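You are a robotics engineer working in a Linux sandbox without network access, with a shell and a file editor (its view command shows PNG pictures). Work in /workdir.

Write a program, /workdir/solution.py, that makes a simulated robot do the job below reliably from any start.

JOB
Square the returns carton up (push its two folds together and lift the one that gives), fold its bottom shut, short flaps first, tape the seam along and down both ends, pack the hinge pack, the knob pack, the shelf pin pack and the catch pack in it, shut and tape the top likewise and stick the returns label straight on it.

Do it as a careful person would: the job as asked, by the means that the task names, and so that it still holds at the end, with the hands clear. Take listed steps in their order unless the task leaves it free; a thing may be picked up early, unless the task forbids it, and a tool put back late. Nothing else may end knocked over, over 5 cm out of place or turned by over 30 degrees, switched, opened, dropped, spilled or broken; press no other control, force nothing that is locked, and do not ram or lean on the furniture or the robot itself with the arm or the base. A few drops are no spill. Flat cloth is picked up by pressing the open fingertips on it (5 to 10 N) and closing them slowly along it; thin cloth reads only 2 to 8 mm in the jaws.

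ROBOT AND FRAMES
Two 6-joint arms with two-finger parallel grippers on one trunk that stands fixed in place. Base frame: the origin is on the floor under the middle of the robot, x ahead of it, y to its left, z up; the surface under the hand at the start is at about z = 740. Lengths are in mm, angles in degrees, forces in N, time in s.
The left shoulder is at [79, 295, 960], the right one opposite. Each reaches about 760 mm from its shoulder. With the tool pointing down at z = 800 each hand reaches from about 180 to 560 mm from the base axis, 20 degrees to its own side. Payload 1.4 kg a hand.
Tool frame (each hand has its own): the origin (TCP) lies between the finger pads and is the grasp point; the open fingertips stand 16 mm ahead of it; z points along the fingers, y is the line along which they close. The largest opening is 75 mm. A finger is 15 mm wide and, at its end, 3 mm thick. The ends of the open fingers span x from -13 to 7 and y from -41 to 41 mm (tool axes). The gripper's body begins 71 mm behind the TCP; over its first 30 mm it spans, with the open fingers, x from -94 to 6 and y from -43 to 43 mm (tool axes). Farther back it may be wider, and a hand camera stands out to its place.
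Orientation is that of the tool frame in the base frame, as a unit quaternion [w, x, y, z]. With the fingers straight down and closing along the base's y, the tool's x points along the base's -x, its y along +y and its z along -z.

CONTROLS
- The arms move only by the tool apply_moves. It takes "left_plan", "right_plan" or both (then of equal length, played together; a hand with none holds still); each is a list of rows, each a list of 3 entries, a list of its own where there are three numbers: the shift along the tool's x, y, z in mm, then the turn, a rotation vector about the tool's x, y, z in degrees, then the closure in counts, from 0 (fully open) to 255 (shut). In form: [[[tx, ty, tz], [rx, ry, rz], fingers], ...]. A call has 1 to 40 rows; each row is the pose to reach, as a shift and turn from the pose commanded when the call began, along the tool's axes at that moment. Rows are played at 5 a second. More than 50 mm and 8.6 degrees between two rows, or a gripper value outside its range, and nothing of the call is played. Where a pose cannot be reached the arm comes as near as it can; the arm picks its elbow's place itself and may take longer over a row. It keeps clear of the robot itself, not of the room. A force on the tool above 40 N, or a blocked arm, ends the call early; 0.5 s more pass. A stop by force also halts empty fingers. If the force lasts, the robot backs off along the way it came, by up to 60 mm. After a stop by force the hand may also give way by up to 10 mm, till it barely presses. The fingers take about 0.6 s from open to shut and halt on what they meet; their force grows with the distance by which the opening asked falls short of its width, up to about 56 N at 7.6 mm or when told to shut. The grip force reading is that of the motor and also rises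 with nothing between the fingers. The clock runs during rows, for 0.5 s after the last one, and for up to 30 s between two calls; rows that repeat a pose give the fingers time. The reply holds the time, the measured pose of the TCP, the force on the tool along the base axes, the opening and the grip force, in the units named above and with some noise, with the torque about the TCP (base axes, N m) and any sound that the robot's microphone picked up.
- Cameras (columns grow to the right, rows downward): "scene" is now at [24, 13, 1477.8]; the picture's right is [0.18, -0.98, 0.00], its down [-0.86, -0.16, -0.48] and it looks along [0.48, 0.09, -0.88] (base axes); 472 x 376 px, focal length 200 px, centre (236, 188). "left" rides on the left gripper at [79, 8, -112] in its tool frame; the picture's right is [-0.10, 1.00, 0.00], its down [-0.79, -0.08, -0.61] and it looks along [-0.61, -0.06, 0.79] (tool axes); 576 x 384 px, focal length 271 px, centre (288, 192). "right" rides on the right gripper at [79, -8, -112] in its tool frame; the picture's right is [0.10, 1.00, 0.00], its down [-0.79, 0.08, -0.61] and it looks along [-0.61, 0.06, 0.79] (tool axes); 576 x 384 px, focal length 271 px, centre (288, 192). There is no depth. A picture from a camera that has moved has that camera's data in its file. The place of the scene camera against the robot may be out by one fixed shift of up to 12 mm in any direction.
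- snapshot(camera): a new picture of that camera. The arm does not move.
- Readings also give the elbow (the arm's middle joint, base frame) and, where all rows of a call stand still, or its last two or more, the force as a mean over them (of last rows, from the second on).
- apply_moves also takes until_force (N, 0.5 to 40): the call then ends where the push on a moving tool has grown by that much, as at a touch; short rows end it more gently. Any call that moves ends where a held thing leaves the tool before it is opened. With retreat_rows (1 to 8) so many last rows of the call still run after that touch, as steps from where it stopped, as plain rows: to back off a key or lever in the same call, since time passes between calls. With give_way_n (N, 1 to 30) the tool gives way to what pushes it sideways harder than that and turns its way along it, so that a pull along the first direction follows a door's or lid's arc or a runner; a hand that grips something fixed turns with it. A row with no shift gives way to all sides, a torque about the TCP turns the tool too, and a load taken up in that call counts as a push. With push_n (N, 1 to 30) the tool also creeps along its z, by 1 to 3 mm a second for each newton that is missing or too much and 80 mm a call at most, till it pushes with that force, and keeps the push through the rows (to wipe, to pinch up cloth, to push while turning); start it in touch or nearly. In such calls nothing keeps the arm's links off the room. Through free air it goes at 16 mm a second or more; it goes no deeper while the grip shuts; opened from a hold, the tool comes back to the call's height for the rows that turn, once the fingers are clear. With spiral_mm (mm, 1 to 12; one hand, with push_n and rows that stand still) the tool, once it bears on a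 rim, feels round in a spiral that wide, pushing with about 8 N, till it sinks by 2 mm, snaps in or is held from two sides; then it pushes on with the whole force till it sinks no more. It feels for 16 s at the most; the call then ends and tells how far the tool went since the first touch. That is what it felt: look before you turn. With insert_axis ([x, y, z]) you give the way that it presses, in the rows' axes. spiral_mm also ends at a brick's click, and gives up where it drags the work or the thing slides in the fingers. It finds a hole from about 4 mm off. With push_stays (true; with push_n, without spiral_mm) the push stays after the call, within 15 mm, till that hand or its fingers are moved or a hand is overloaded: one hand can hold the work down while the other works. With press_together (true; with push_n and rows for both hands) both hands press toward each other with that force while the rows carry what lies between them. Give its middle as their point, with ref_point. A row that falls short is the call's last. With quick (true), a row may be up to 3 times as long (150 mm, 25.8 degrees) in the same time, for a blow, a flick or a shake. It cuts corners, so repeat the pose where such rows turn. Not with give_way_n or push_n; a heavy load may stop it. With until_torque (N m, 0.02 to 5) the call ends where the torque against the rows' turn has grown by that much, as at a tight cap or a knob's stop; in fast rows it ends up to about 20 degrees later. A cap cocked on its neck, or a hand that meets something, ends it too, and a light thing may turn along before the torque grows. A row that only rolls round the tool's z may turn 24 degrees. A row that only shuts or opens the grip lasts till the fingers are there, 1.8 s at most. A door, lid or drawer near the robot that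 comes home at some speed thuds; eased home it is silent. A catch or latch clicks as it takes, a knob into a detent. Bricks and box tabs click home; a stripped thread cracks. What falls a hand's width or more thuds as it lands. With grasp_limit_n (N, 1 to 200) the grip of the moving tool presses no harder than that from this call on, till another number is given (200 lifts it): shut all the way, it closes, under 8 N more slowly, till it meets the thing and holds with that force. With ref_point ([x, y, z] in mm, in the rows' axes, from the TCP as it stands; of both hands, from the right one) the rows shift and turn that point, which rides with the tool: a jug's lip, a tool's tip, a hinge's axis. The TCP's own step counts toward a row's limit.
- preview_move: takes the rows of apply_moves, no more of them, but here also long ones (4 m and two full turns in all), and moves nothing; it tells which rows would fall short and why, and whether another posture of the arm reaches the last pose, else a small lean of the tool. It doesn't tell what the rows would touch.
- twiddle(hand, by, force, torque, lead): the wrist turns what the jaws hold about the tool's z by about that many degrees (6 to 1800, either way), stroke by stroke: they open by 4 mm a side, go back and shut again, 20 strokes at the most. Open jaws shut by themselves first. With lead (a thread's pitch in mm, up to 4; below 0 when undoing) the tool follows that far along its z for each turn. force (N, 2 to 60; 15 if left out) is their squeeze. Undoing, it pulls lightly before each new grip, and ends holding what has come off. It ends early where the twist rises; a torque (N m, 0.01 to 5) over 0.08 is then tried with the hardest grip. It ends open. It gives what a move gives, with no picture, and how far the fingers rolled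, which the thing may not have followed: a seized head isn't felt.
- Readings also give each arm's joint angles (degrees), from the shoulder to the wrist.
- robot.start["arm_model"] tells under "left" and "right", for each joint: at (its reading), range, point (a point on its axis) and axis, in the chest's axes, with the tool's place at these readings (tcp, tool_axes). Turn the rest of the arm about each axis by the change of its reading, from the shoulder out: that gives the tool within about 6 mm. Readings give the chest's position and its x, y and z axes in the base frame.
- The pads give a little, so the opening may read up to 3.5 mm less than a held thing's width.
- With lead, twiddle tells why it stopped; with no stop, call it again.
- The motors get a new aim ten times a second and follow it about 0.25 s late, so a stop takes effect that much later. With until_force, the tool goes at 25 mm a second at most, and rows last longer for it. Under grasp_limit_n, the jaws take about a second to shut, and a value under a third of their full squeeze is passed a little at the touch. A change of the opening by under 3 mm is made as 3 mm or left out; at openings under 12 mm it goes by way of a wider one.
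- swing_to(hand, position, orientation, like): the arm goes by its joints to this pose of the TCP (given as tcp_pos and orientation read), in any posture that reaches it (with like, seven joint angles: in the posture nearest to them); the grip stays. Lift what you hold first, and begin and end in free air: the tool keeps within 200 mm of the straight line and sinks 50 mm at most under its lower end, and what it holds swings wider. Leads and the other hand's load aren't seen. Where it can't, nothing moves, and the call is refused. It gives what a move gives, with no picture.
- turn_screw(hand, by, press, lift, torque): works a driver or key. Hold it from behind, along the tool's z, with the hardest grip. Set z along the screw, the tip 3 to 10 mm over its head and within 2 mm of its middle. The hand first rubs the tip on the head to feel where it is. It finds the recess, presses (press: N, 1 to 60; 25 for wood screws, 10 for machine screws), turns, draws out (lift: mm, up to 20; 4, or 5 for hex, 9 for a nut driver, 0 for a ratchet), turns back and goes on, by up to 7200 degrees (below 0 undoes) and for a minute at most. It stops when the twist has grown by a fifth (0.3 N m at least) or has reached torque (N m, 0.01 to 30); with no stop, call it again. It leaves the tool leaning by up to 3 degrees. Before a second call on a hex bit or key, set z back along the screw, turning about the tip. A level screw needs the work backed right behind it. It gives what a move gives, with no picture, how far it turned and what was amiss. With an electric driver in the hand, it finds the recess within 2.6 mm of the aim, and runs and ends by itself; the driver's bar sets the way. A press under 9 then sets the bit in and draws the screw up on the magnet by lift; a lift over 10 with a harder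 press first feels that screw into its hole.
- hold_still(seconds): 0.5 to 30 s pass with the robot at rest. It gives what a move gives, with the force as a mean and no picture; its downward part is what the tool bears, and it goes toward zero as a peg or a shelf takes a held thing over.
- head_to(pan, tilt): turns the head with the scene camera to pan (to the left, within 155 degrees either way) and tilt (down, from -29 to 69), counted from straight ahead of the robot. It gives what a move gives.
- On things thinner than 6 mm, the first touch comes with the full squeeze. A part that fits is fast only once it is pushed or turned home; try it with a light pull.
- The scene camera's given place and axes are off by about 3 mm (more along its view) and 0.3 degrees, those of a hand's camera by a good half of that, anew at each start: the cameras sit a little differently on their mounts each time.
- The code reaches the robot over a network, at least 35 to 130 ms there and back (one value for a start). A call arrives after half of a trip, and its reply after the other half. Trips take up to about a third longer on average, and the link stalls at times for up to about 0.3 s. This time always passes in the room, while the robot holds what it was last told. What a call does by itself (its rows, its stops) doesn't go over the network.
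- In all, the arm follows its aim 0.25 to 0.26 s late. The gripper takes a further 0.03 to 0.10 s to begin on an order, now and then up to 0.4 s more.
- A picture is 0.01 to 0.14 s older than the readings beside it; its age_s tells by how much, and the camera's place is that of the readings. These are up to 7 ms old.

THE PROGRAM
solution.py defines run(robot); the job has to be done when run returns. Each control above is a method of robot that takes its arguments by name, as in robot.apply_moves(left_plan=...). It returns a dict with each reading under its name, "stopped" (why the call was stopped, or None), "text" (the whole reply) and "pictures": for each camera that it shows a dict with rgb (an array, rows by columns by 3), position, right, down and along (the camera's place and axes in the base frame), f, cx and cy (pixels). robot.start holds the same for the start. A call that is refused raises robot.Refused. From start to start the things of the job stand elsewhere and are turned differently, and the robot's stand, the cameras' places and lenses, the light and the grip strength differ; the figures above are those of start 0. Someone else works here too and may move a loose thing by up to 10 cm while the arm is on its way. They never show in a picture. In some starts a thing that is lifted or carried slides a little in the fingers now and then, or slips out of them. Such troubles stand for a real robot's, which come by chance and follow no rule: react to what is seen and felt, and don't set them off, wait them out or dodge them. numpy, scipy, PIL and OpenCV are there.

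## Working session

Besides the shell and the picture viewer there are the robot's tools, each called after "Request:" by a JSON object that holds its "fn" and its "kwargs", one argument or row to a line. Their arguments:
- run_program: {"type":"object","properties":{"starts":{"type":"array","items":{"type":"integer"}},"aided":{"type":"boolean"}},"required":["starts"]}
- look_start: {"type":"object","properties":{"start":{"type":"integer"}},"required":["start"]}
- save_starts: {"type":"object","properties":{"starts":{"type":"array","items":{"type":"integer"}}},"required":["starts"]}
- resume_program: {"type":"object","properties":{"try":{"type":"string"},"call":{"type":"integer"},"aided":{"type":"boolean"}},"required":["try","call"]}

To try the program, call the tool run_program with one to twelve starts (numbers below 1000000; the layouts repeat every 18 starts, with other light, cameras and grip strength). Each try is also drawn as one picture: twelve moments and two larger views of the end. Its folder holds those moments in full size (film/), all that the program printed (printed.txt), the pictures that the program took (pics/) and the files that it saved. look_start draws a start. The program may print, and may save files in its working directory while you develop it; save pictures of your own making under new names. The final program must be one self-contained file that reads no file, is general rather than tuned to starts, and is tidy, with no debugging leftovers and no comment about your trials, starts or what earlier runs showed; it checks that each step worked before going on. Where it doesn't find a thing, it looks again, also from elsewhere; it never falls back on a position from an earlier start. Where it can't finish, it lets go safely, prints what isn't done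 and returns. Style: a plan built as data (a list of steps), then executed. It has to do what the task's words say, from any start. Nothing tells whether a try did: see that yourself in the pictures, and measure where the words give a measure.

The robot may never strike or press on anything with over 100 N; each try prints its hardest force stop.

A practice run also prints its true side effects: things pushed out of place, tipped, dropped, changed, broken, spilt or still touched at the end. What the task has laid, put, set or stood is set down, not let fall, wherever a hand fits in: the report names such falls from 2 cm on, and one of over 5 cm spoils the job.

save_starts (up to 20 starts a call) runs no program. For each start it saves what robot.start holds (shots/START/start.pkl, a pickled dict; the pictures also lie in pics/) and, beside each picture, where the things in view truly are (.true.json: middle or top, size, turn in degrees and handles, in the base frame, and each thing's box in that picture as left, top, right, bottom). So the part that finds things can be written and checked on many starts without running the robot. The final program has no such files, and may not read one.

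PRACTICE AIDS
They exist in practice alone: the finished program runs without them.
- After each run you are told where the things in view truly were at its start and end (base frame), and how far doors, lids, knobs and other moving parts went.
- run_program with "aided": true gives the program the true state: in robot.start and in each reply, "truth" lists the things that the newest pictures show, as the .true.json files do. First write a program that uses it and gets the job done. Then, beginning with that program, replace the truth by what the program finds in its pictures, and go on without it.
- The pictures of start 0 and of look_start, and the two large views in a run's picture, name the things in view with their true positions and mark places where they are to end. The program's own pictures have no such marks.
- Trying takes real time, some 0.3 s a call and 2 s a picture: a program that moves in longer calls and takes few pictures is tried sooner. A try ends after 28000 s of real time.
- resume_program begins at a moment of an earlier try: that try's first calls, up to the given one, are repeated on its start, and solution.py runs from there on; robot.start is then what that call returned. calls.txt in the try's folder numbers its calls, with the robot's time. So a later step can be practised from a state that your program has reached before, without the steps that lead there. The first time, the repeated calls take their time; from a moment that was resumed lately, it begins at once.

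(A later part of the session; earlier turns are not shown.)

```bash
cd /workdir && sed -n 1,470p src/i_steps.py
```

```text
from h_look import *


# ---------------------------------------------------------------- the steps of the job

def leaning(toward, deg, side):
    """The tool points down, its tip leaning toward a direction; the fingers close along side."""
    return axes(-Z * cosd(deg) + unit(toward) * sind(deg), side)


RAMP, RAMP_POINT = unit((1, 0, 1)), vec(-31, 0, -6)
TIP_CORNERS = np.array([(x, y, 16.0) for x in (-8, 7) for y in (-3, 3)])


def touching(spot, normal, R):
    """Tool poses that put the shut fingertips on a spot of a face."""
    depth = -(((TIP_CORNERS - TIP) @ np.swapaxes(R, -1, -2)) @ normal).min(axis=-1)
    return placed(TIP, spot + depth[..., None] * normal, R)


def slant(R, normal):
    """The angle between the fingers and the way into a face."""
    return np.degrees(np.arccos(np.clip(-R[..., 2] @ normal, -1, 1)))


FINGER_EDGES = np.vstack([line((a, y * 3, 16), (b, y * 14, -20), 13) for a, b in ((-8, -45), (7, 9)) for y in (1, -1)])


def press(flap, angle, reach=58.0):
    """Poses, their costs and the force with which shut fingers push on a flap's face, or hook over its edge."""
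    points = (FINGER_EDGES - TIP) @ np.swapaxes(flap.R.T @ ATTITUDES, -1, -2)
    over = points[..., 0] < Carton.FLAP - reach
    depth = -np.where(over, points[..., 2], 0).min(axis=1)
    good = (depth < 28) & (slant(ATTITUDES, flap.R[:, 2]) < 115)
    R, depth = ATTITUDES[good], depth[good]
    poses = placed(TIP, flap @ (vec(reach, 0, 2) + depth[:, None] * Z), R)
    force = -flap.R[:, 2] * np.interp(angle, (0, 40), (100, 320)) / reach
    return poses, slant(R, flap.R[:, 2]) ** 2 / 400, force


def wedge(flap, angle):
    """The same for the slanted backs of the fingers bearing down on its edge, which pins the carton to the table."""
    inward = flap.R[:, 0] * sind(angle) - flap.R[:, 2] * cosd(angle)
    ramp, best = ATTITUDES @ RAMP, min(22, 72 - angle)
    slope = atan2d(ramp[:, 2], ramp @ inward)
    good = (np.abs(slope - best) < 10) & (ramp @ inward > 0.6)
    R, ramp, slope = ATTITUDES[good], ramp[good], slope[good, None]
    normal = Z * cosd(slope) - inward * sind(slope)
    edge = flap @ (X * Carton.FLAP) + Z * Carton.FLAP * (1 - cosd(min(angle, 0)))
    lift = 9 * np.abs((R[..., 1] * normal).sum(-1, keepdims=True)) + 1
    cost = (slope[:, 0] - best) ** 2 / 20 + 20 * (ramp @ flap.R[:, 1]) ** 2 + 20 * R[:, 2, 1] ** 2
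    return placed(RAMP_POINT, edge + normal * lift, R), cost, inward * 1.6 - Z * 3.5


def rest_angle(folded):
    """Where a flap springs back to."""
    return 0.65 * (folded - 15)


def hover(pose):
    """The shift to where the tool waits over a pose, clear of the trunk."""
    return Z * 60 + X * np.maximum(0, 240 - pose.p[..., :1])


def way_out(pose):
    """The level shift that draws the fingers out from under a thing."""
    return -70 * unit(pose.R[..., 2] * (1, 1, 0) + 1e-9)


def bite(grips, kind):
    """The cost of each grip on a flap for letting its edge come near the roots of the fingers, where it jams."""
    leaf = box((Carton.FLAP / 2, 0, 0), (Carton.FLAP, Carton.SPAN[kind], 200))
    return strain(90, 8 + leaf.gaps(carried(grips, dots(line((-90, 0, -60), (10, 0, -60), 21)))).min(axis=-1))


def grasp(poses, cost, blocks, thing):
    """The stage of taking or leaving a thing from above."""
    up = hover(poses[:])
    return Stage(poses, cost, blocks + [WIDE_TRUNK], thing.width + 16, shifts=[Z * 24, Z * 12 + up / 2, up], leeway=5)


HEEL, EDGE = vec(7, 3, 16), vec(-1, 7.5, 16)


def fold_stop(off=0, up=0, force=0, down=0):
    """The left fingers as a stop for the flat carton's fold that stays down, in the frame of the table under it."""
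    pose = placed(HEEL, (-195 - off, -27, up), rot(X, 27) @ leaning(X, 35, -X))
    return Way(pose, 0, X * force - Z * down, HEEL * (1, -1, 1))


def fold_lift(angle, off=0, up=0, force=0, down=0):
    """The right fingers as they push the other fold and lift it through the angle."""
    spot = vec(30 + off + 160 * cosd(angle), -25, 3.5 + up + 160 * sind(angle))
    push = -force * vec(cosd(0.42 * angle), 0, sind(0.42 * angle)) - Z * down
    return Way(placed(EDGE, spot, leaning(-X, np.interp(angle, (20, 88), (35, 15)), -X)), 9, push, EDGE)


def gun_grip(facing, lean, back=0, depth=2, roll=0):
    """The tool's pose on the handle of a gun that is rolled so, with the camera toward the tape or away from it."""
    spot = np.multiply.outer(16 * facing - back, X) - np.multiply.outer(depth, Z)
    return Pose((-68, -18.5, 0), rot(X, -roll)) @ Pose(spot, rot(Y, -lean) @ rot(Z, 180 * facing) @ DOWN)


WORK_GRIP = gun_grip(1, 5)
# For each roll of the gun: the pitch, roll and height at which it is let go to come a quarter turn nearer to rights.
RIGHTING = {0: (0, 0, 29), 90: (0, 28, 55), -90: (0, -28, 53), 180: (21.2, -105, 54)}


def at_roller(s, z, tilt):
    """The gun's pose on the carton that has the roller at s along the seam and at height z, the handle tilted ahead."""
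    return placed(Gun.ROLLER, (s, 0, z), rot(Y, -tilt) @ np.column_stack([-Z, X, -Y]))


# Where each pack goes (along and across the seam), the end it is held by, the tool's lean on it, and its tilt.
SLOTS = {"hinge pack": (56, 40, -1, 12, 24), "knob pack": (-34, 43, 1, -7, 24),
         "shelf pin pack": (57, -23, -1, 13, 0), "catch pack": (-28, -23, 1, -4, -2)}


WORK_SPACE = box((420, -200, 800), (300, 500, 300))
FLAT = box((0, 0, 12), (384, 268, 0)).balls(20)


class Job(Eyes):
    def __init__(self, robot):
        super().__init__(robot)
        self.homes, self.parking, self.attempt = {}, None, 0

    def crowding(self, balls, *without):
        """The cost of each set of balls for coming close to the things on the table."""
        return strain(90, clearance(balls, self.blocks(self.table, *without)) - 4)

    def overhang(self, points):
        """The cost of each point for lying near the table's edge."""
        top = self.table.looks()[0]
        return strain(90, (top.half - np.abs(top.pose.inv() @ points))[..., :2].min(axis=-1))

    def both_to(self, poses, gap=0):
        if clearance(self.left.outline(poses[self.left], gap), [], self.right.outline()) < 30:
            self.aside(self.right)
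        self.travel(self.left, poses[self.left], gap, rest=0)
        self.travel(self.right, poses[self.right], gap)

    # ------------------------------------------------------------ picking and placing

    def pick(self, hand, thing, pose, grip=None):
        """Takes the thing up with the tool in the pose. Returns how far it has slipped.

        Fingers that come askew turn it into the given grip as they close."""
        gap = min(75, thing.width + 28)
        poses = pose + np.outer((0, 0.5, 1), hover(pose))
        stage = Stage(poses, 0, self.blocks(thing, self.table) + [WIDE_TRUNK], gap)
        if stage.clearance(hand, hand.arm.inverse(poses[:])[0]).min() < 12:
            gap = thing.width + 16
        self.travel(hand, pose + hover(pose), gap)
        pose, = self.confirm(thing, pose)
        thing.misses += 1
        self.go(hand, pose + hover(pose), pose + Z * 24, pose, step=11, rest=2)
        self.go(hand, Way(gap=0), rest=3, grasp_limit_n=thing.squeeze)
        if not -6 < hand.gap + 2 - thing.width < (14 if grip else 6):
            raise Failure(f"the {hand.name} hand has missed the {thing.name}")
        thing.rest, thing.misses = thing.pose, 0
        self.homes.setdefault(thing.name, thing.pose)
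        hand.hold(thing, grip or thing.pose.inv() @ pose)
        self.go(hand, pose + Z * 20, pose + hover(pose), step=11, rest=2)
        return self.check_grip(hand)

    def release(self, hand, path):
        """Lowers the held thing along the path of tool poses, lets go, and goes back or out from under it."""
        thing, under = hand.thing, abs(path[-1].R[2, 1]) > 0.7
        self.go(hand, *path[:-1], path[-1] + Z * 8, step=10, rest=1)
        hand.let_go()
        thing.pose = path[-1] @ hand.grip.inv()
        self.go(hand, path[-1], step=3, rest=2)
        self.go(hand, Way(gap=thing.width + (16 if under else 28 if thing is self.gun else 8)), rest=3, grasp_limit_n=200)
        self.go(hand, *[path[-1] + way_out(path[-1]) + Z * up for up in (0, 60)] if under else path[-2::-1], step=14, rest=1)
        thing.settle()

    def put(self, hand, place):
        self.travel(hand, place @ hand.grip + hover(place @ hand.grip))
        self.check_grip(hand)
        pose = place @ hand.grip
        self.release(hand, [pose + hover(pose), pose + Z * 24, pose])

    def drag(self, hand, thing, top, shift, press):
        """Draws the thing along under the shut fingertips, which bear on the point top."""
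        R, blocks = ATTITUDES[slant(ATTITUDES, Z) < 45], self.blocks(thing) + [WIDE_TRUNK]
        stages = [Stage(touching(top + part * shift, Z, R), slant(R, Z) ** 2 / 300, blocks, shifts=[Z * 30])
                  for part in (0, 0.5, 1)]
        path = self.plan(hand, stages, f"draw the {thing.name} out", smooth=4)
        self.aside(self.other(hand))
        self.travel(hand, path[0] + Z * 30, 0)
        path = self.confirm(thing, *path)
        self.go(hand, path[0] + Z * 8, Way(path[0], push=-press * Z, at=TIP), step=8, rest=2)
        self.go(hand, *[Way(pose, push=press * (0.45 * unit(shift) - Z), at=TIP) for pose in path[1:]], step=8, rest=2)
        self.go(hand, Way(path[-1]), path[-1] + Z * 30, step=12, rest=1)
        thing.pose, thing.misses = thing.pose + shift, 0
        self.look(thing)

    # ------------------------------------------------------------ the tape gun

    def move_gun(self, places, cost, count=60):
        """Takes the gun as it lies, and lays it at the best of the places."""
        hand, gun, blocks = self.right, self.gun, self.blocks(self.gun)
        facing, lean, back, skew = grid((0, 1), range(-55, 56, 10), (0, 20), (0, -25, 25))
        grips, takes = (gun_grip(facing, lean, back, np.where(skew, -6, 2), gun.roll + off) for off in (0, skew))
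        effort = (lean - np.where(facing, 10, 30)) ** 2 / 100 + back ** 2 / 30 + skew ** 2 / 20
        effort += strain(90, 8 + clearance(carried(grips, hand.tool(50)), gun.parts[1:]))
        best = np.argsort(rate(hand, [grasp(gun.pose @ takes, effort, blocks, gun)]))[:20]
        place, grip = grid(np.argsort(cost)[:count], best).astype(int)
        stages = [grasp(gun.pose @ takes[grip], effort[grip], blocks, gun), grasp(places[place] @ grips[grip], cost[place], blocks, gun)]
        stages[1].shifts += [way_out(stages[1].poses)] * bool(gun.roll)
        _, k = self.best_grip(stages, "move the tape gun", [hand])
        self.pick(hand, gun, stages[0].poses[k], grips[grip[k]] if skew[grip[k]] else None)
        gun.rest = places[place[k]]
        self.put(hand, gun.rest)
        self.look(gun)

    def fetch_gun(self):
        """Brings a fallen gun into the open: a quarter turn nearer to lying on its side plate, or else by dragging it."""
        gun, (pitch, roll, height) = self.gun, RIGHTING[self.gun.roll]
        x, y, yaw = grid(range(320, 501, 30), range(-640, -399, 30), range(-180, 180, 15))
        places = level(x, y, TABLE + height, yaw) @ Pose(R=rot(Y, -pitch) @ rot(X, roll))
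        cost = self.crowding(carried(places, gun.at(Pose()).balls(40) + (0, 0, 0, 25)), gun) + wrap(yaw - 20) ** 2 / 1000
        cost += sum(self.overhang(places.p + shift) for shift in (-70 * X, -70 * Y)) + ((x - 400) ** 2 + (y + 540) ** 2) / 2000
        try:
            self.move_gun(places, cost, len(x))
        except NoRoom:
            top = gun.pose @ Gun.TAPE + Z * (53 if gun.roll % 180 else 25)
            self.drag(self.right, gun, top, 90 * unit((vec(300, -500, 0) - top) * (1, 1, 0)), 15)

    def lay_gun(self, places, cost):
        """Lays the gun at the best of the places, by way of others if it lies awkwardly."""
        for _ in range(6):
            with contextlib.suppress(NoRoom):
                if not self.gun.roll:
                    self.move_gun(places, cost)
                    if max(self.gun.pose.distance(self.gun.rest)) < 15:
                        return
                    continue
            self.fetch_gun()
        raise Failure("the tape gun does not lie where it should")

    def park_gun(self):
        """Lays the gun clear of the work, and turned so that it can be taken up for taping."""
        gun = self.gun
        if self.parking and max(gun.pose.distance(self.parking)) < 25:
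            return
        x, y, yaw = grid(range(280, 600, 10), range(-720, -440, 10), range(-130, 71, 10))
        places = level(x, y, TABLE + 29, yaw)
        cost = self.overhang(places @ gun.balance + Z) + self.overhang(places @ gun.balance - 20 * X)
        cost += ((x - 350) ** 2 + (y + 640) ** 2) / 3000
        cost += np.maximum(0, 130 - WORK_SPACE.gaps(carried(places, gun.at(Pose()).balls(60))).min(axis=1)) ** 2 / 400
        cost = rate(self.right, [Stage(places @ WORK_GRIP, cost, self.blocks(gun), 50, shifts=[Z * 60],
                                       load=gun.at(WORK_GRIP.inv() + Z * -10).balls(60))])
        self.lay_gun(places, cost)
        self.parking = gun.pose

    def return_gun(self):
        """Lays the gun back where it was, or as near as the carton lets it."""
        gun, home = self.gun, self.homes[self.gun.name]
        x, y, turn = grid(range(-24, 25, 8), range(-24, 25, 8), range(-15, 16, 5))
        places = level(home.p[0] + x, home.p[1] + y, home.p[2], home.yaw + turn)
        balls = carried(places, gun.at(Pose()).balls() + (0, 0, 0, 6))
        if self.crowding(balls, gun).min() > 15:
            self.push_away()
        self.lay_gun(places, self.crowding(balls, gun) + (x ** 2 + y ** 2) / 100 + turn ** 2 / 50)

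    def push_away(self):
        """Slides the finished carton to the left."""
        x, y, yaw = grid(range(360, 451, 10), range(-160, -79, 10), (-94, -90, -86))
        places = level(x, y, self.carton.pose.p[2], yaw)
        cost = self.crowding(carried(places, box((0, 0, 0), (330, 180, 100)).balls(30)), self.carton)
        self.turn(places[(cost + (x - 410) ** 2 / 300 + (y + 100) ** 2 / 100).argmin()], air=0)

    # ------------------------------------------------------------ squaring

    def flat_place(self):
        """The frame of the table under the flat carton."""
        return level(*self.carton.sheared(88).pose.p[:2], TABLE, self.carton.pose.yaw)

    def squaring_place(self, *without, bother=8):
        """The best place to square the flat carton and to stand it up from, and its cost. Moving it costs bother."""
        now, blocks = self.flat_place(), self.blocks(self.carton, *without)
        x, y, yaw = np.column_stack([(*now.p[:2], now.yaw), grid(range(370, 461, 10), range(-270, -139, 10), range(-102, -85, 4))])
        places = level(x, y, TABLE, yaw)
        cost = (x - 415) ** 2 / 200 + (y + 200) ** 2 / 600 + (yaw + 92) ** 2 / 30 + bother * (np.arange(len(x)) > 0)
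        cost += np.maximum(0, 395 - x + 2 * (yaw + 90)) ** 2 / 6
        cost += self.crowding(carried(places, FLAT), self.carton, *without) + self.overhang(places @ (-70 * Y))
        for hand, ways in ((self.right, [fold_lift(2, 10, 10), fold_lift(2, 10, 40), fold_lift(86), fold_lift(136, 12)]),
                           (self.left, [fold_stop(14, 10), fold_stop(-12, 10), fold_stop(48, 160)])):
            cost = rate(hand, [Stage(places @ way.pose, cost / len(ways), blocks, way.gap, leeway=3) for way in ways])
        return places[cost.argmin()], cost.min()

    def make_room(self):
        """Moves packs to the left as long as they hinder the squaring."""
        packs = list(self.packs.values())
        ideal, least = self.squaring_place(*packs)
        while packs and self.squaring_place()[1] > least + 25:
            packs.sort(key=lambda pack: -norm(pack.pose.p - ideal @ (-150 * X)))
            x, y, yaw = grid(range(280, 541, 20), range(140, 381, 20), range(-90, 90, 30))
            places = level(x, y, packs[-1].pose.p[2], yaw)
            self.carry(packs.pop(), places, (x - 380) ** 2 / 2000 + (y - 220) ** 2 / 2000)

    def slide_way(self, goal):
        """The flat carton's next place on its way to the goal, clear of the other things."""
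        now = self.flat_place()
        x, y, yaw = np.column_stack([(*goal.p[:2], goal.yaw), grid(range(340, 481, 20), range(-320, -99, 20), now.yaw + np.arange(-45, 46, 15))])
        vias, cost = level(x, y, TABLE, yaw), np.zeros(len(x))
        wanted = min(12, clearance(carried(now, FLAT), self.blocks(self.table, self.carton)) - 1)
        for end in (now, goal):
            shift, turn = end.p - vias.p, wrap(end.yaw - yaw)
            cost += np.hypot(norm(shift), 2 * turn) + 10 * (norm(shift) > 1)
            for part in np.linspace(0, 1, 7)[:-1]:
                balls = carried(Pose(vias.p + part * shift, rot(Z, yaw + part * turn)), FLAT)
                cost += 30 * np.maximum(0, wanted - clearance(balls, self.blocks(self.table, self.carton)))
        cost[1:] += 1e4 * (np.hypot(norm(vias.p - now.p), 2 * wrap(yaw - now.yaw)) < 30)[1:]
        via = vias[cost.argmin()]
        return now.toward(via, min(1, 45 / (now.distance(via)[1] + 1e-6)))

    def slide(self, press=11.0):
        """Slides the flat carton under both hands' fingertips to where there is room to square it."""
        self.look(self.carton)
        for count in range(8):
            now, (goal, cost) = self.flat_place(), self.squaring_place(bother=8 + 5 * count)
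            if cost >= 1e3:
                raise NoRoom("there is no room to square the carton up")
            if max(now.distance(goal)) < 1 or self.carton.lean < 75:
                return
            end = self.slide_way(goal)
            frames = [now.toward(end, part) for part in np.linspace(0, 1, 4)]
            across = frames[1].R.T @ Y
            spot = across / np.abs(across / (150, 100, 1)).max()
            R, paths = ATTITUDES[slant(ATTITUDES, Z) < 40], {}
            for hand in self.hands:
                stages = [Stage(touching(frame @ (12 * Z - hand.arm.side * spot), Z, R), slant(R, Z) ** 2 / 300,
                                self.blocks(self.carton), shifts=[Z * 40]) for frame in frames]
                paths[hand] = self.plan(hand, stages, "slide the carton", smooth=4)
            self.both_to({hand: path[0] + Z * 40 for hand, path in paths.items()})
            self.confirm(self.carton)
            self.move({hand: [path[0] + Z * 10, Way(path[0], push=-press * Z, at=TIP)] for hand, path in paths.items()},
                      step=8, rest=2)
            self.move({hand: [Way(pose, push=press * (0.35 * unit(pose @ TIP - path[0] @ TIP) - Z), at=TIP) for pose in path[1:]]
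                       for hand, path in paths.items()}, step=8, rest=2)
            for _ in range(2):
                lags = {hand: (hand.aim.pose @ TIP - hand.pose() @ TIP) * (1, 1, 0) for hand in paths}
                self.move({hand: [Way(push=hand.aim.push + lag * min(0.4, 4 / (norm(lag) + 1e-6)), at=TIP)]
                           for hand, lag in lags.items()}, step=4, rest=1)
            self.move({hand: [Way(path[-1]), path[-1] + Z * 50] for hand, path in paths.items()}, step=12, rest=1)
            self.carton.pose = end @ now.inv() @ self.carton.pose
            self.look(self.carton)
            if max(self.flat_place().distance(end)) > 20:
                press = min(press + 4, 23)
        raise Failure("the flat carton does not slide")

    def square(self, shift=12):
        """Pushes the two folds together, lifts the one that gives, and bends it beyond square so that it stays."""
        left, right, carton = self.left, self.right, self.carton

        def play(stops, lifts, **options):
            self.move({hand: [way.within(frame) for way in ways]
                       for hand, frame, ways in ((left, place + floor, stops), (right, place, lifts)) if ways}, **options)

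        def lifted():
            return place.inv() @ (right.pose() @ EDGE) - fold_lift(start).pose @ EDGE

        if carton.lean < 12 or carton.stands:
            return
        flat = carton.lean > 83
        place, floor, start, slack, up = self.flat_place(), 0, 2 if flat else 90 - carton.lean, 0, 0
        self.travel(left, place @ fold_stop(12, 45).pose, 0, rest=0)
        self.travel(right, place @ fold_lift(start, 10, 40).pose, 9)
        place, = self.confirm(carton, place)
        carton.guesses = [carton.sheared(lean) for lean in (88, 75, 60, 45, 30, 10)]
        play([fold_stop(9, 20)], [fold_lift(start, 10, 20)], rest=1)
        play([fold_stop(9, 5), fold_stop(9, 5, 0, 12)], [fold_lift(start, 10, 5), fold_lift(start, 10, -4, 0, 12 * flat)],
             step=5, rest=2)
        gap, side, height = place.inv() @ (left.pose() @ HEEL) - fold_stop().pose @ HEEL
        place, floor = place @ Pose(X * gap), place.R @ vec(0, side, height)
        self.watch(f"floor {gap:.1f} {side:.1f} {height:.1f} sole {lifted()}")
        if flat:
            up = lifted()[2] + 2.5 + 1.5 * (self.attempt % 3)
            play(None, [fold_lift(start, 10 - gap, up + 8), fold_lift(start, 10 - gap, up)], step=4, rest=1)
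            play([fold_stop(0, 0, 1, 6)], [fold_lift(start, -15, up)], step=4, rest=2)
            slack = max(-10, lifted()[0])
            self.watch(f"floor slack {lifted()}")
        for angle, force in ((2, 9), (6, 12), (6, 16), (7, 21), (14, 16), (25, 13), (40, 9), (55, 6), (70, 5), (86, 4)):
            if angle >= start:
                play([fold_stop(0, 0, 0.8 * force, 6 if angle < 10 else 3)],
                     [fold_lift(angle, slack * (angle < 40), up * (angle < 10), force)], step=6, rest=1)
                self.watch(angle)
        play([fold_stop(-shift, 1.5, 3)] * 3,
             [fold_lift(86, shift, 0, 4), fold_lift(95, shift, -1, 3, 1), fold_lift(105, shift, -2, 2, 4)], step=10, rest=1)
        play([fold_stop(25 - shift, 5), fold_stop(60 - shift, 160), fold_stop(120 - shift, 200)], None)
        play(None, [fold_lift(angle, shift, -2, 0, 5) for angle in np.linspace(105, 136, 6)], step=8, rest=10)
        self.watch(136)
        play(None, [fold_lift(angle, shift, -1) for angle in np.linspace(136, 100, 7)]
             + [fold_lift(90, shift, 4), fold_lift(80, shift, 8), fold_lift(70, shift, 15), fold_lift(70, shift + 15, 60)],
             step=10, rest=1)
        carton.pose, carton.lean = place @ Pose((shift - 78, 0, 84), rot(X, 90)), 0
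        self.look(carton)
        if carton.lean > 12:
            raise Failure("the carton has not stayed square")

    # ------------------------------------------------------------ turning and moving the carton

    def work_place(self, height, bother=15):
        """Where the standing carton can be folded and taped. Moving it there costs bother."""
        now = self.carton.pose
        x, y, yaw = np.column_stack([(*now.p[:2], now.yaw), grid(range(390, 451, 10), range(-190, -99, 10), range(-94, -69, 4))])
        places = level(x, y, TABLE + height, yaw)
        cost = (x - 430) ** 2 / 100 + (y + 122) ** 2 / 300 + (yaw + 85) ** 2 / 20
        cost[0] += -bother if self.carton.stands and y[0] > -200 else 1e3
        cost += self.crowding(carried(places, box((0, 15, 40 - height / 2), (260, 220, 80 + height)).balls(30)), self.carton)
        stations = (165, 14, 3), (126, 65, 3), (-10, 64, 30), (-80, 63, 84), (-140, 36, 85), (-126, 4, 70), (-175, 22, 40)
        stages = [Stage(places @ at_roller(*station) @ WORK_GRIP, cost / 6, self.blocks(self.carton, self.table), 20,
                        load=self.gun.at(WORK_GRIP.inv()).balls(40), leeway=8) for station in stations]
        return places[rate(self.right, stages).argmin()]

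    def stand_up(self, goal=None):
        """Takes the lying carton by the flap on top of its near end and stands it at the goal with that end up."""
        carton, key, goal = self.carton, (1, Carton.LONG, 1), goal or self.work_place(134)
        if carton.stands:
            return
        hinge, yaw = carton.pose.inv() @ carton.flap(*key).p, carton.pose.yaw
        start, foot = carton.pose @ hinge, goal @ (0, -82, TABLE - goal.p[2])
        first, along, slew, side = grid((0, 10, 15, 20, 25, 30), range(-70, 71, 10), range(-80, 81, 5), (1, -1))
        path = [(placed(hinge, point, rot(Z, yaw) @ rot(X, 90 - angle)), bend) for point, angle, bend in (
            (start + Z * 8, 2, -first), (start + Z * 50, 17, -0.7 * first), (vec(*start[:2], TABLE + 250), 45, -0.4 * first - 3))]
        path += [(goal.turned(goal.R[:, 0], tilt, foot) + Z * up, bend)
                 for tilt, up, bend in ((14, 24, -15), (13, 2, -15), (7, 0, -11), (0, 0, -6))]
        grips = placed(TIP, (Carton.FLAP - 24) * X + along[:, None] * Y, rot(Z, slew) @ axes(-X, side[:, None] * Z))
        stages = [Stage(twin.flap(*key, bend) @ grips, 0, self.blocks(carton) + twin.blocks(key), leeway=8)
                  for pose, bend in path for twin in [carton.at(pose)]]
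        beside = stages[0].poses + Z * (start[2] - stages[0].poses.p[:, 2:])
        stages = [Stage(beside + carton.pose.R[:, 2] * 34, 0, self.blocks(), 54, leeway=3),
                  Stage(beside, first ** 2 / 60 + along ** 2 / 300 + slew ** 2 / 600 + bite(grips, Carton.LONG),
                        self.blocks(), 54, leeway=8), *stages,
                  Stage(stages[-1].poses + Z * 60, 0, self.blocks(carton) + carton.at(goal).blocks(), 40)]
        self.aside()
        hand, poses = self.plan_grip(stages, "stand the carton up")
        self.travel(hand, poses[0], 54)
        poses[1:4] = self.confirm(carton, *poses[1:4])
        carton.guesses = [carton.at(carton.pose), carton.at(goal)]
        self.go(hand, poses[1], step=12, rest=2)
        self.go(hand, Way(gap=24), Way(poses[2], 0), step=6, rest=4)
        self.watch("pinched")
        hand.weight, hand.weight_at = 1.9, np.zeros(3)
        self.go(hand, *poses[3:6], step=14, turn=5, rest=3)
        self.watch("up")
        hand.let_go()
        for pose in poses[6:9]:
            self.go(hand, pose, step=6, turn=4, rest=2)
            self.watch("down")
        self.go(hand, Way(gap=40), rest=4)
        self.go(hand, poses[9], step=15, rest=1)
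        carton.pose, carton.lean = goal, 0 if max(carton.angles.values()) > 60 else 14
        carton.fold(Carton.SHORT, 0), carton.fold(Carton.LONG, 0)
        self.look(carton)
        if not carton.stands:
            raise Failure("the carton has not stood up")

    def plan_turn(self, goal, air, squeeze=12.0):
        """The carton's poses on its way to the goal, and the paths of the fingertips that hold it by its end walls.

        The left hand's two spread fingertips turn it; the right hand's shut ones are the pivot."""
        left, right, carton = self.left, self.right, self.carton
        start, axis, gap = carton.pose, vec(0, 0, -4), 50
        corners = start.inv() @ carton.balls(1000)[:, :3]
        frames = [start.toward(goal, part, axis) for part in np.linspace(0, 1, 9)]
        frames = [start, *[frame + Z * (TABLE + air - (frame @ corners)[:, 2].min()) for frame in frames], goal]
```

```bash
cd /workdir && sed -n 470,940p src/i_steps.py
```

```text
        frames = [start, *[frame + Z * (TABLE + air - (frame @ corners)[:, 2].min()) for frame in frames], goal]
        gaps = [clearance(carton.at(frame).balls(), self.blocks(self.table, carton)) for frame in frames]
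        if min(gaps[3:]) < min(6, gaps[0] - 4):
            raise NoRoom("there is no room to turn the carton")
        scenes = [self.blocks(carton) + carton.at(frame).blocks() for frame in frames]

        def stages(sign, R, cost, gap, rigid):
            for k, (frame, blocks) in enumerate(zip(frames, scenes)):
                out, turned = sign * frame.R[:, 0], (frame.R if rigid else rot(Z, frame.yaw)) @ R
                yield Stage(touching(frame @ (axis + X * sign * 114), out, turned), cost, blocks, gap,
                            shifts=[out * 25] * (k in (0, len(frames) - 1)))

        lean = np.arange(-45, 46, 5)
        drives = [list(stages(-1, rot(X, roll) @ axes(X, Y) @ rot(Y, lean), lean ** 2 / 100 + 10 * sind(roll) ** 2, gap, True))
                  for roll in range(0, 360, 15)]
        drive = self.plan(left, min(drives, key=lambda option: choose(left, option)[1]), "turn the carton", smooth=3)
        R = rot(Z, -start.yaw) @ ATTITUDES
        R = R[slant(R, X) < 55]
        pivot = self.plan(right, list(stages(1, R, slant(R, X) ** 2 / 100, 0, False)), "turn the carton", smooth=12)
        return frames, {hand: [Way(pose, gap, -sign * squeeze * frame.R[:, 0], TIP) for pose, frame in zip(poses, frames)]
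                        for hand, poses, gap, sign in ((left, drive, gap, -1), (right, pivot, 0, 1))}

    def turn(self, goal, air=20):
        """Takes the carton to the goal between the hands, and lets go at once if it does not come along."""
        carton, (frames, paths) = self.carton, self.plan_turn(goal, air)

        def loose(index, *offs):
            return {hand: [Way(path[index].pose - unit(path[index].push) * off, at=TIP) for off in offs]
                    for hand, path in paths.items()}

        for hand, ways in loose(0, 25).items():
            self.travel(hand, ways[0].pose, paths[hand][0].gap, rest=1)
        change, = self.confirm(carton, Pose())
        paths = {hand: [way.within(change) for way in path] for hand, path in paths.items()}
        carton.guesses = [carton.at(carton.pose), carton.at(goal), carton.at(goal + X * 100)]
        self.move(loose(0, 10), rest=2)
        self.move({hand: loose(0, 0)[hand] + path[:1] for hand, path in paths.items()}, step=6, rest=2)
        for k in range(1, len(frames)):
            self.move({hand: path[k:k + 1] for hand, path in paths.items()}, step=10, turn=5, rest=1)
            if not self.follows(carton.at(change @ frames[k])):
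                break
        self.move(loose(k, 0, 25), step=12, rest=1)
        carton.pose = change @ goal
        if k < len(frames) - 1:
            self.aside()
        self.look(carton)
        if carton.pose.distance(goal)[1] > 60:
            raise Failure("the carton has not turned")

    def realign(self):
        """After a mishap, brings the lying carton back to where it can be squared and stood up."""
        if self.attempt and self.carton.lean < 45 and not self.carton.stands:
            now, (goal, _) = self.flat_place(), self.squaring_place(bother=max(5, 35 - 10 * self.attempt))
            if max(now.distance(goal)) > 1:
                with contextlib.suppress(NoRoom):
                    self.turn(goal @ now.inv() @ self.carton.pose, air=0)

    def turn_over(self):
        """Lays the carton on its side, and stands it up again on its taped bottom."""
        carton = self.carton
        if carton.taped and carton.stands:
            self.turn(level(410, -180, TABLE + 84, -86) @ Pose(R=rot(X, -90)))
        if carton.taped:
            carton.flip()
        self.realign()
        self.stand_up(level(385, -230, TABLE + 55, -88))

    def shift(self, height):
        """Moves the carton to where it can be shut: by its short flaps, as long as these stand up."""
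        carton, folded = self.carton, self.carton.folded(Carton.SHORT) > 15
        goal = self.work_place(height, 30 if folded else 15)
        if max(carton.pose.distance(goal)) < 6 or carton.taped:
            return
        if folded:
            with contextlib.suppress(NoRoom):
                self.turn(goal, air=10)
            return
        frames = [carton.pose, carton.pose + Z * 14, carton.pose.toward(goal, 0.5) + Z * 14, goal + Z * 14, goal]
        bend, slew, face = grid((0, -12, -24), range(-80, 81, 10), (1, -1))
        grips = placed(TIP, (Carton.FLAP - 26) * X, rot(Z, slew) @ axes(-X, face[:, None] * Z))
        paths = {}
        for hand in self.hands:
            key = 1, Carton.SHORT, hand.arm.side
            stages = [Stage(twin.flap(*key, bend) @ grips, bend ** 2 / 200 + slew ** 2 / 2000 + bite(grips, Carton.SHORT) / 5,
                            self.blocks(carton) + twin.blocks(key), 40 * loose, shifts=[Z * 45] * loose)
                      for twin, loose in zip(map(carton.at, frames), (1, 0, 0, 0, 1))]
            paths[hand] = self.plan_grip(stages, "move the carton", [hand])[1]
        self.both_to({hand: path[0] + Z * 45 for hand, path in paths.items()}, 50)
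        for path, pose in zip(paths.values(), self.confirm(carton, *[path[0] for path in paths.values()])):
            path[0] = pose
        self.move({hand: path[:1] for hand, path in paths.items()}, step=10, rest=2)
        self.move({hand: [Way(gap=0)] for hand in paths}, rest=4)
        self.watch("pinched")
        self.move({hand: [Way(pose, push=4 * Z) for pose in path[1:4]] for hand, path in paths.items()}, step=8, rest=2)
        self.watch("lifted")
        self.move({hand: path[4:] for hand, path in paths.items()}, step=5, rest=2)
        self.move({hand: [Way(gap=30)] for hand in paths}, rest=3)
        self.move({hand: [path[4] + Z * 45] for hand, path in paths.items()}, step=12, rest=1)
        carton.pose = goal
        self.look(carton)
        if max(carton.pose.distance(goal)) > 20:
            raise Failure("the carton has not come along")

    # ------------------------------------------------------------ packing

    def pack_grips(self, pack, pose):
        """The right hand's two poses on a pack that lies so, which suit its place in the carton."""
        length, _, height = pack.size
        end, lean = SLOTS[pack.name][2:4]
        return pose @ Pose(R=rot(Z, (0, 180))) @ Pose((end * (length / 2 - 14), 0, height / 2 - 3),
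                                                      rot(Z, 180) @ DOWN @ rot(Y, lean))

    def takes(self, pack, places):
        """The cost for the right hand of taking the pack from each of the places, in each of its two grips."""
        grips = self.pack_grips(pack, places[:, None])
        stage = grasp(Pose(grips.p.reshape(-1, 3), grips[:].R.reshape(-1, 3, 3)), 0, self.blocks(pack), pack)
        return stage.poses, rate(self.right, [stage])

    def elbow_room(self, pack, places):
        """The cost of each place for leaving the fingers little room round the pack."""
        return self.crowding(carried(places, pack.at(Pose()).balls() + (0, 0, 0, 22)), pack) + self.overhang(places.p - 30 * X)

    def draw_out(self, pack):
        """Draws a pack that is hard to get at into the open."""
        ahead, side = grid(range(-80, 81, 10), range(-80, 81, 10))
        shifts = np.outer(ahead, X) + np.outer(side, Y)
        cost = self.elbow_room(pack, pack.pose + shifts) + np.maximum(0, 280 - pack.pose.p[0] - ahead) ** 2 / 30
        cost += self.crowding(carried(pack.pose + shifts / 2, pack.at(Pose()).balls() + (0, 0, 0, -8)), pack)
        self.drag(self.hands[int(pack.pose.p[1] < -100)], pack, pack.pose @ (Z * pack.size[2] / 2),
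                  shifts[(cost + (norm(shifts) - 45) ** 2 / 100).argmin()], 9)

    def carry(self, pack, places, cost):
        """Sets the pack down at the best of the places."""
        end, along, lean = grid((0, 180), range(-18, 19, 9), range(-40, 41, 10))
        grips = Pose(along[:, None] * X + Z * (pack.size[2] / 2 - 3), rot(Z, end) @ DOWN @ rot(Y, -lean))
        for drags_left in (2, 1, 0):
            taking = grasp(pack.pose @ grips, lean ** 2 / 400 + along ** 2 / 100, self.blocks(pack), pack)
            effort = np.min([rate(hand, [taking]) for hand in self.hands], axis=0)
            if effort.min() < 12 and pack.misses < 2 or not drags_left:
                break
            self.draw_out(pack)
        cost = cost + self.elbow_room(pack, places)
        place, turn, grip = grid(np.argsort(cost)[:30], (0, 180), np.argsort(effort)[:40]).astype(int)
        stages = [grasp(poses @ grips[grip], (cost[place] + effort[grip]) / 2, self.blocks(pack), pack)
                  for poses in (pack.pose, places[place] @ Pose(R=rot(Z, turn)))]
        hand, (start, end) = self.plan_grip(stages, f"move the {pack.name}")
        place = end @ start.inv() @ pack.pose
        self.aside(self.other(hand))
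        self.pick(hand, pack, start)
        self.put(hand, place)
        self.look(pack)

    def bring(self, pack):
        """Has the pack set down where the right hand can take it."""
        x, y, yaw = grid(range(300, 461, 20), range(-80, 81, 20), range(-90, 90, 15))
        places = level(x, y, pack.pose.p[2], yaw)
        self.carry(pack, places, 4 * self.takes(pack, places)[1].reshape(-1, 2).min(axis=1) + (x - 380) ** 2 / 3000)

    def stow(self, name):
        hand, pack, carton = self.right, self.packs[name], self.carton
        if pack not in self.things:
            return
        if pack.misses > 1 or self.takes(pack, pack.pose[None])[1].min() > 15:
            self.bring(pack)
        self.aside(self.left)
        poses, cost = self.takes(pack, pack.pose[None])
        if max(self.pick(hand, pack, poses[cost.argmin()])) > 10:
            raise Failure(f"the {name} has slipped")
        upright = Pose((-8, 0, 175), rot(Z, 180) @ DOWN @ rot(Y, 8))
        self.travel(hand, carton.pose @ upright)
        self.check_grip(hand)
        self.confirm(carton)
        x, y, _, _, tilt = SLOTS[name]
        _, width, height = pack.size
        low = height / 2 * cosd(tilt) + width / 2 * abs(sind(tilt))
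        end = self.pack_grips(pack, Pose((x, y, low - 47), rot(X, tilt)))[0]
        slope = Z - Y * 0.7 * sind(tilt)
        path = [upright, upright.toward(end + slope * 100, 0.55), end + slope * 60, end + Z * 20, end]
        self.release(hand, [carton.pose @ pose for pose in path])
        pack.pose = carton.pose @ Pose((x, y + 0.25 * tilt, height / 2 - 47))
        if not self.glance(pack) and not self.sees_inside(pack) and self.lies_outside(pack):
            raise Failure(f"the {name} is not in the carton")
        self.things.remove(pack)

    # ------------------------------------------------------------ folding flaps

    def flap_path(self, hand, kind, side, angles, back, contact, beside=None):
        """Waypoints for the shut fingers as they fold a flap of the upper end through the angles."""
        carton, stages, forces = self.carton, [], []
        beyond = Block(carton.pose @ Pose((-hand.arm.side * (205, 250)[kind], 0, 300)), (400, 900, 400))
        for k, angle in enumerate(angles):
            twin = carton.at(carton.pose)
            twin.fold(kind, max(angle, carton.angles[1, kind, side]))
            poses, cost, force = contact(twin.flap(1, kind, side, angle), angle)
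            others = beside and self.other(hand).outline(beside[k].pose, 0)
            stages.append(Stage(poses, cost, self.blocks(carton) + twin.blocks() + [beyond] * (not beside), 0, others,
                                shifts=[Z * 35] * (angle == back)))
            forces.append(force * (k > 1))
        return [Way(pose, 0, force, TIP) for pose, force in zip(self.plan(hand, stages, "fold the flaps"), forces)]

    def stroke(self, kind, angles, back, contact, rest, least):
        """Both hands push a pair of flaps through the angles, come back to one of them, and lift off."""
        if self.carton.folded(kind) >= least:
            return
        side = (-1, 1)[kind]
        first = self.flap_path(self.left, kind, side, angles, back, contact)
        paths = {self.left: first, self.right: self.flap_path(self.right, kind, -side, angles, back, contact, first)}
        self.both_to({hand: path[0].pose for hand, path in paths.items()})
        change, = self.confirm(self.carton, Pose())
        paths = {hand: [way.within(change) for way in path] for hand, path in paths.items()}
        for k in range(1, len(angles)):
            self.move({hand: path[k:k + 1] for hand, path in paths.items()}, step=10, rest=1)
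            self.watch(angles[k])
        k = angles.index(back)
        self.move({hand: [Way(way.pose, at=TIP) for way in path[:k - 1:-1]] + [path[k].pose + Z * 35]
                   for hand, path in paths.items()}, step=10, rest=1)
        self.carton.fold(kind, rest)
        self.look_at_flaps()
        if self.carton.folded(kind) < least:
            raise Failure("a flap has not stayed folded")

    def tip_short(self):
        self.stroke(Carton.SHORT, (-20, 0, 22, 44, 66), 22, wedge, 30, 16)

    def fold_short(self, over):
        self.stroke(Carton.SHORT, (12, 33, 55, 80, 100, 118, over), 80, press, rest_angle(over), 60)

    def straddle(self, hand, kind, spots, twin, others=None):
        """The pose in which the open fingertips hold a pair of flaps down, best at the first of the spots."""
        carton = self.carton
        index, lean, slew, flip = grid(range(len(spots)), range(-70, 71, 5), (-10, -5, 0, 5, 10), (1, -1))
        R = rot(Z, slew + 90 * kind - 90) @ rot(Y, lean) @ axes(-Z, flip[:, None] * Y)
        top = np.column_stack([np.array(spots)[index.astype(int)], np.full(len(index), (51, 55)[kind])])
        poses = carton.pose @ touching(top, Z, R)
        blocks = self.blocks(carton) + twin.blocks(*[(1, k, side) for k in {0, kind} for side in (1, -1)])
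        stage = Stage(poses, index + slew ** 2 / 20 + lean ** 2 / 400, blocks, 75, others, shifts=[Z * (45, 70)[kind]])
        return self.plan(hand, [stage], "hold the flaps down")[0]

    def plan_swing(self, side, angles, hands=None, others=None):
        """A hand and its poses that pinch a long flap and turn it through the angles and back to its rest."""
        carton, key = self.carton, (1, Carton.LONG, side)
        out, along, slew, face = grid((48, 58), (-84, -60, -30, 0, 30, 60, 84), range(-110, 111, 10), (1, -1))
        grips = placed(TIP, out[:, None] * X + along[:, None] * Y, rot(Z, slew) @ axes(-X, face[:, None] * Z))
        open_end = np.minimum((Carton.FLAP - out) / np.maximum(cosd(slew), 0.01),
                              (108 - along * np.sign(slew)) / np.maximum(np.abs(sind(slew)), 0.01))
        cost = (open_end - 24) ** 2 / 200 + bite(grips, Carton.LONG) / len(angles)
        blocks, stages = self.blocks(carton) + carton.blocks(key), []
        for k, angle in enumerate([*angles, rest_angle(angles[-1])]):
            poses, loose = carton.flap(*key, angle) @ grips, k in (0, len(angles))
            stages.append(Stage(poses, cost, blocks, (4, 36)[loose], others if k < 3 else None,
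                                shifts=[-50 * poses.R[..., 2]] * loose))
        return self.plan_grip(stages, "fold a long flap", hands)

    def fold_long(self, side):
        """Pinches a long flap and folds it in. For the first, the other hand holds the short flaps down."""
        carton, holder, key = self.carton, self.right, (1, Carton.LONG, side)
        angles = (carton.angles[key], 22, 45, 60, 74)
        if angles[0] >= 20:
            return
        if side == 1:
            twin = carton.at(carton.pose)
            twin.angles[key] = 45
            hold = self.straddle(holder, Carton.SHORT, [(0, y) for y in (-10, 0, -20, 10, -30, 20)], twin)
            hand, poses = self.plan_swing(side, angles, [self.left], holder.outline(hold, 75))
            self.aside(hand)
            self.travel(holder, hold + Z * 45, 75)
            hold, *poses = self.confirm(carton, hold, *poses)
            self.go(holder, hold - Z * 10, step=10, rest=2)
            self.watch("held")
        else:
            hand, poses = self.plan_swing(side, angles)
            self.aside(self.other(hand))
        self.travel(hand, poses[0] @ Pose(-50 * Z), 40)
        if side != 1:
            poses = self.confirm(carton, *poses)
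        self.go(hand, poses[0], step=12, rest=2)
        self.go(hand, Way(gap=0), rest=4)
        self.watch("pinched")
        self.go(hand, *poses[1:3], step=8, turn=5, rest=2)
        self.watch(45)
        if side == 1:
            self.go(holder, hold + Z * 35, step=15)
            self.aside(holder)
        self.go(hand, *poses[3:5], step=8, turn=5, rest=2)
        self.watch(74)
        self.go(hand, poses[3], poses[5], step=10, rest=1)
        self.go(hand, Way(gap=36), rest=3)
        self.go(hand, poses[5] @ Pose(-50 * Z), step=15, rest=1)
        carton.angles[key] = rest_angle(angles[-1])
        carton.fold(Carton.SHORT, 85)
        self.look_at_flaps()
        if carton.angles[key] < 20:
            raise Failure("a long flap has not stayed folded")

    def crease_long(self):
        self.stroke(Carton.LONG, (8, 32, 52, 72, 91), 52, press, 47, 40)

    # ------------------------------------------------------------ taping

    def gun_at(self, *station):
        return self.carton.pose @ at_roller(*station[:3]) @ self.right.grip

    def roll(self, *stations):
        """Runs the roller through stations (s, z, tilt, push along the seam, push up), and sees that it gets to each."""
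        hand, bias = self.right, np.zeros(3)
        at = hand.grip.inv() @ Gun.ROLLER
        for s, z, tilt, along, up in stations:
            pose, push = self.gun_at(s, z, tilt), self.carton.pose.R @ vec(along, 0, up)
            free = np.eye(3) - np.outer(push, push) / (push @ push + 1e-9)
            for limit in (40, 22, 16):
                self.go(hand, Way(pose + free @ bias, 0, push, at), step=9, turn=4, rest=1)
                lag = free @ (pose @ at - hand.pose() @ at)
                self.watch("roll")
                if norm(lag) > limit:
                    raise Failure("the tape gun is stuck")
                bias = free @ bias + 0.7 * lag * min(1, 15 / (norm(lag) + 1e-9))
                if norm(lag) < 8:
                    break

    def swept(self, *stations):
        return np.vstack([self.right.outline(self.gun_at(*station)) for station in stations])

    def pin(self, hand, spots, others):
        """The pose in which the shut fingers bear down on one of the spots on the shut carton."""
        R = ATTITUDES[slant(ATTITUDES, Z) < 52]
        index, spot = grid(range(len(R)), range(len(spots))).astype(int)
        top = np.column_stack([spots, np.full(len(spots), 55)])
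        stage = Stage(self.carton.pose @ touching(top[spot], Z, R[index]), slant(R[index], Z) ** 2 / 600,
                      self.blocks(), 0, others, shifts=[Z * 25])
        return self.plan(hand, [stage], "hold the carton", keep=600)[0]

    def tape(self):
        """Rolls one strip up the right end, along the seam and down the left end, while the left hand holds the carton."""
        left, right, carton, gun = self.left, self.right, self.carton, self.gun
        if carton.taped:
            return
        self.aside(left)
        if max(self.pick(right, gun, gun.pose @ WORK_GRIP)) > 8:
            raise Failure("the tape gun has slipped")
        twin = carton.at(carton.pose)
        twin.fold(Carton.LONG, 90)
        hold = self.straddle(left, Carton.LONG, [(x, 0) for x in (-70, -60, -80, -50)], twin, self.swept((30, 67, 3)))
        self.travel(left, hold + Z * 70, 75)
        hold, = self.confirm(carton, hold)
        self.go(left, hold + Z * 40, Way(hold + Z * 15, push=-8 * Z, at=TIP), Way(hold, push=-18 * Z, at=TIP),
                step=8, rest=2)
        carton.fold(Carton.LONG, 90)
        self.travel(right, self.gun_at(165, 14, 3))
        self.glance(carton)
        self.check_grip(right)
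        self.roll((140, 14, 3, 0, 0), (126, 14, 3, -7, 0), (126, 42, 3, -7, 0), (128, 70, 3, -1, 0), (100, 70, 3, 0, 0),
                  (92, 66, 3, 0, -8), (40, 66, 3, 0, -9))
        self.go(left, Way(hold), hold + Z * 50, step=12)
        self.aside(left)
        self.check_grip(right, 7)
        self.roll((-10, 64, 30, 0, -9), (-50, 63, 60, 0, -8), (-80, 63, 84, 0, -8), (-104, 63, 85, 0, -8),
                  (-110, 66, 85, 0, -1), (-140, 66, 85, 0, 0), (-140, 36, 85, 0, 0))
        last = (-126, 36, 85, 7, 0), (-126, 20, 78, 7, 0), (-126, 4, 70, 7, 0)
        pin = self.pin(left, grid((-85, -55, -20, 30), (-64, 0, 64)).T, self.swept((-140, 36, 85), *last))
        self.check_grip(right, 7)
        self.travel(left, pin + Z * 25, 0)
        self.go(left, pin, Way(pin, push=-16 * Z, at=TIP), step=8, rest=1)
        self.roll(*last)
        self.go(right, self.gun_at(-130, 6, 70), step=9, rest=1)
        self.go(left, Way(pin), pin + Z * 25, step=12)
        self.aside(left)
        self.go(right, *[self.gun_at(*station) for station in ((-140, 6, 55), (-175, 22, 40), (-175, 100, 30))],
                step=15, turn=6, rest=1)
        self.put(right, gun.rest)
        self.inspect_tape()

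    def inspect_tape(self):
        carton = self.carton
        carton.fold(Carton.SHORT, 90), carton.fold(Carton.LONG, 90)
        self.aside()
        with contextlib.suppress(Moved):
            self.look(carton)
        carton.fold(Carton.SHORT, 90), carton.fold(Carton.LONG, 90)
        bare = self.bare_of_tape()
        if bare:
            raise Failure("there is no tape on the " + " and the ".join(bare))
        carton.taped = True

    # ------------------------------------------------------------ the label

    def label_place(self):
        """Where the label belongs: on the near half of the top."""
        return self.carton.pose @ Pose((0, -39, 55), rot(Z, -90)) @ Pose(-Label.mark)

    def label_holds(self, grip):
        """The left hand's poses as it lays the label, far end first, and backs off."""
        stations = ((40, 25, 0, 30), (40, 25, 0, 8), (40, 25, 0, 0), (25, 27, 0, 0), (12, 30, 0, 0), (4, 30, 0, 0),
                    (4, 30, 26, 4), (4, 30, 60, 45))
        return [self.label_place() @ Pose((0, 100 - 100 * cosd(chord) - back, 100 * sind(chord) + up), rot(X, -tilt)) @ grip
                for chord, tilt, back, up in stations]

    def label_at(self, pose):
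        """Whether the scene camera sees the label lying so."""
        label = Label("label", pose)
        found, shown = likeness(self.picture("scene"), label.looks()[0].balls(8)[:, :3], label.colour)
        return found.sum() > 0.4 * shown.sum() > 0

    def take_label(self):
        hand, offered = self.left, Feeder.LABEL.pose @ Pose(-Label.mark)
        if hand.thing or self.label_at(self.label_place()):
            return
        if not self.label_at(self.feeder.pose @ offered):
            self.look(self.feeder)
        tilt, slew, face = grid((15, 20, 25, 30), range(-60, 61, 10), (1, -1))
        grips, back = placed(TIP, (0, 0, 0), rot(Z, slew) @ axes(Y, face[:, None] * Z)), -self.feeder.pose.R[:, 1]
        start = self.feeder.pose @ offered @ Pose(R=rot(X, -tilt)) @ grips
        stages = [Stage(start, tilt / 10 + slew ** 2 / 200, self.blocks(self.feeder), 30, shifts=[back * 40, Z * 80])]
        stages += [Stage(poses, 0, self.blocks(self.carton)) for poses in self.label_holds(grips)]
        _, (start, laying, *_) = self.plan_grip(stages, "take the label", [hand])
        self.travel(hand, start + back * 40, 30)
        start, = self.confirm(self.feeder, start)
        self.go(hand, start, step=8, rest=2)
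        grip, now = self.label_holds(Pose())[0].inv() @ laying, hand.pose()
        miss = self.feeder.pose.R.T @ (now @ TIP - start @ TIP) * (1, 1, 0)
        grip = grip.turned(Z, rotvec(now.R @ start.R.T)[2], grip @ TIP) + miss
        self.go(hand, Way(gap=0), rest=4)
        self.go(hand, start + Z * 10 + back * 5, start + Z * 35 + back * 20, start + Z * 80 + back * 30, step=7, rest=1)
        hand.hold(Label("label", Pose()), grip)
        self.travel(hand, self.label_holds(grip)[0], without=[self.carton])
        if self.label_at(self.feeder.pose @ offered):
            hand.let_go()
            raise Failure("the label has stayed on the feeder")

    def stick_label(self):
        """Lays the label down, holds it with the right fingertips while the left ones slip out, and presses it on."""
        left, right, carton = self.left, self.right, self.carton
        if not left.thing:
            return
        holds, miss = self.label_holds(left.grip), np.zeros(3)
        self.travel(left, holds[0], without=[carton])
        holds = self.confirm(carton, *holds)
        for pose in holds[1:2] + holds[1:6]:
            self.go(left, pose - miss, step=5, rest=2)
            self.watch(f"miss {left.pose().p - pose.p}")
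            miss += 0.7 * (left.pose() @ TIP - pose @ TIP) * (1, 1, 0)
        left.let_go()
        pin = self.pin(right, [(12, -39)], left.outline())
        self.travel(right, pin + Z * 25, 0)
        self.go(right, pin, Way(pin, push=-14 * Z, at=TIP), step=8, rest=1)
        self.go(left, Way(gap=12), rest=3)
        self.go(left, holds[6] - miss, step=4, rest=2)
        self.go(left, holds[7], step=10)
        self.aside(left)
        self.go(right, Way(pin), pin + Z * 14, step=10)
        for along in (26, -12, -50):
            spot = pin + carton.pose.R[:, 0] * along
            self.go(right, spot + Z * 14, spot, Way(spot, push=-12 * Z, at=TIP), step=8, rest=2)
            self.go(right, Way(spot), spot + Z * 14, step=10)
        self.go(right, spot + Z * 40)

    def inspect_label(self):
        self.aside()
        self.look(self.carton)
        label = Label("label", self.label_place())
        label.turn = 30
        found, share = hunt(label, [self.picture("scene")], [], label.pose @ label.mark, 40)
        place = self.label_place().inv() @ found.pose
        self.watch(f"label {share:.2f} {place @ label.mark - label.mark} {place.yaw:.1f}")
        if share < label.sure or abs(place.yaw) > 10:
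            raise Failure("the label is not seen to lie straight on the carton")

    def watch(self, tag):
        pass
```

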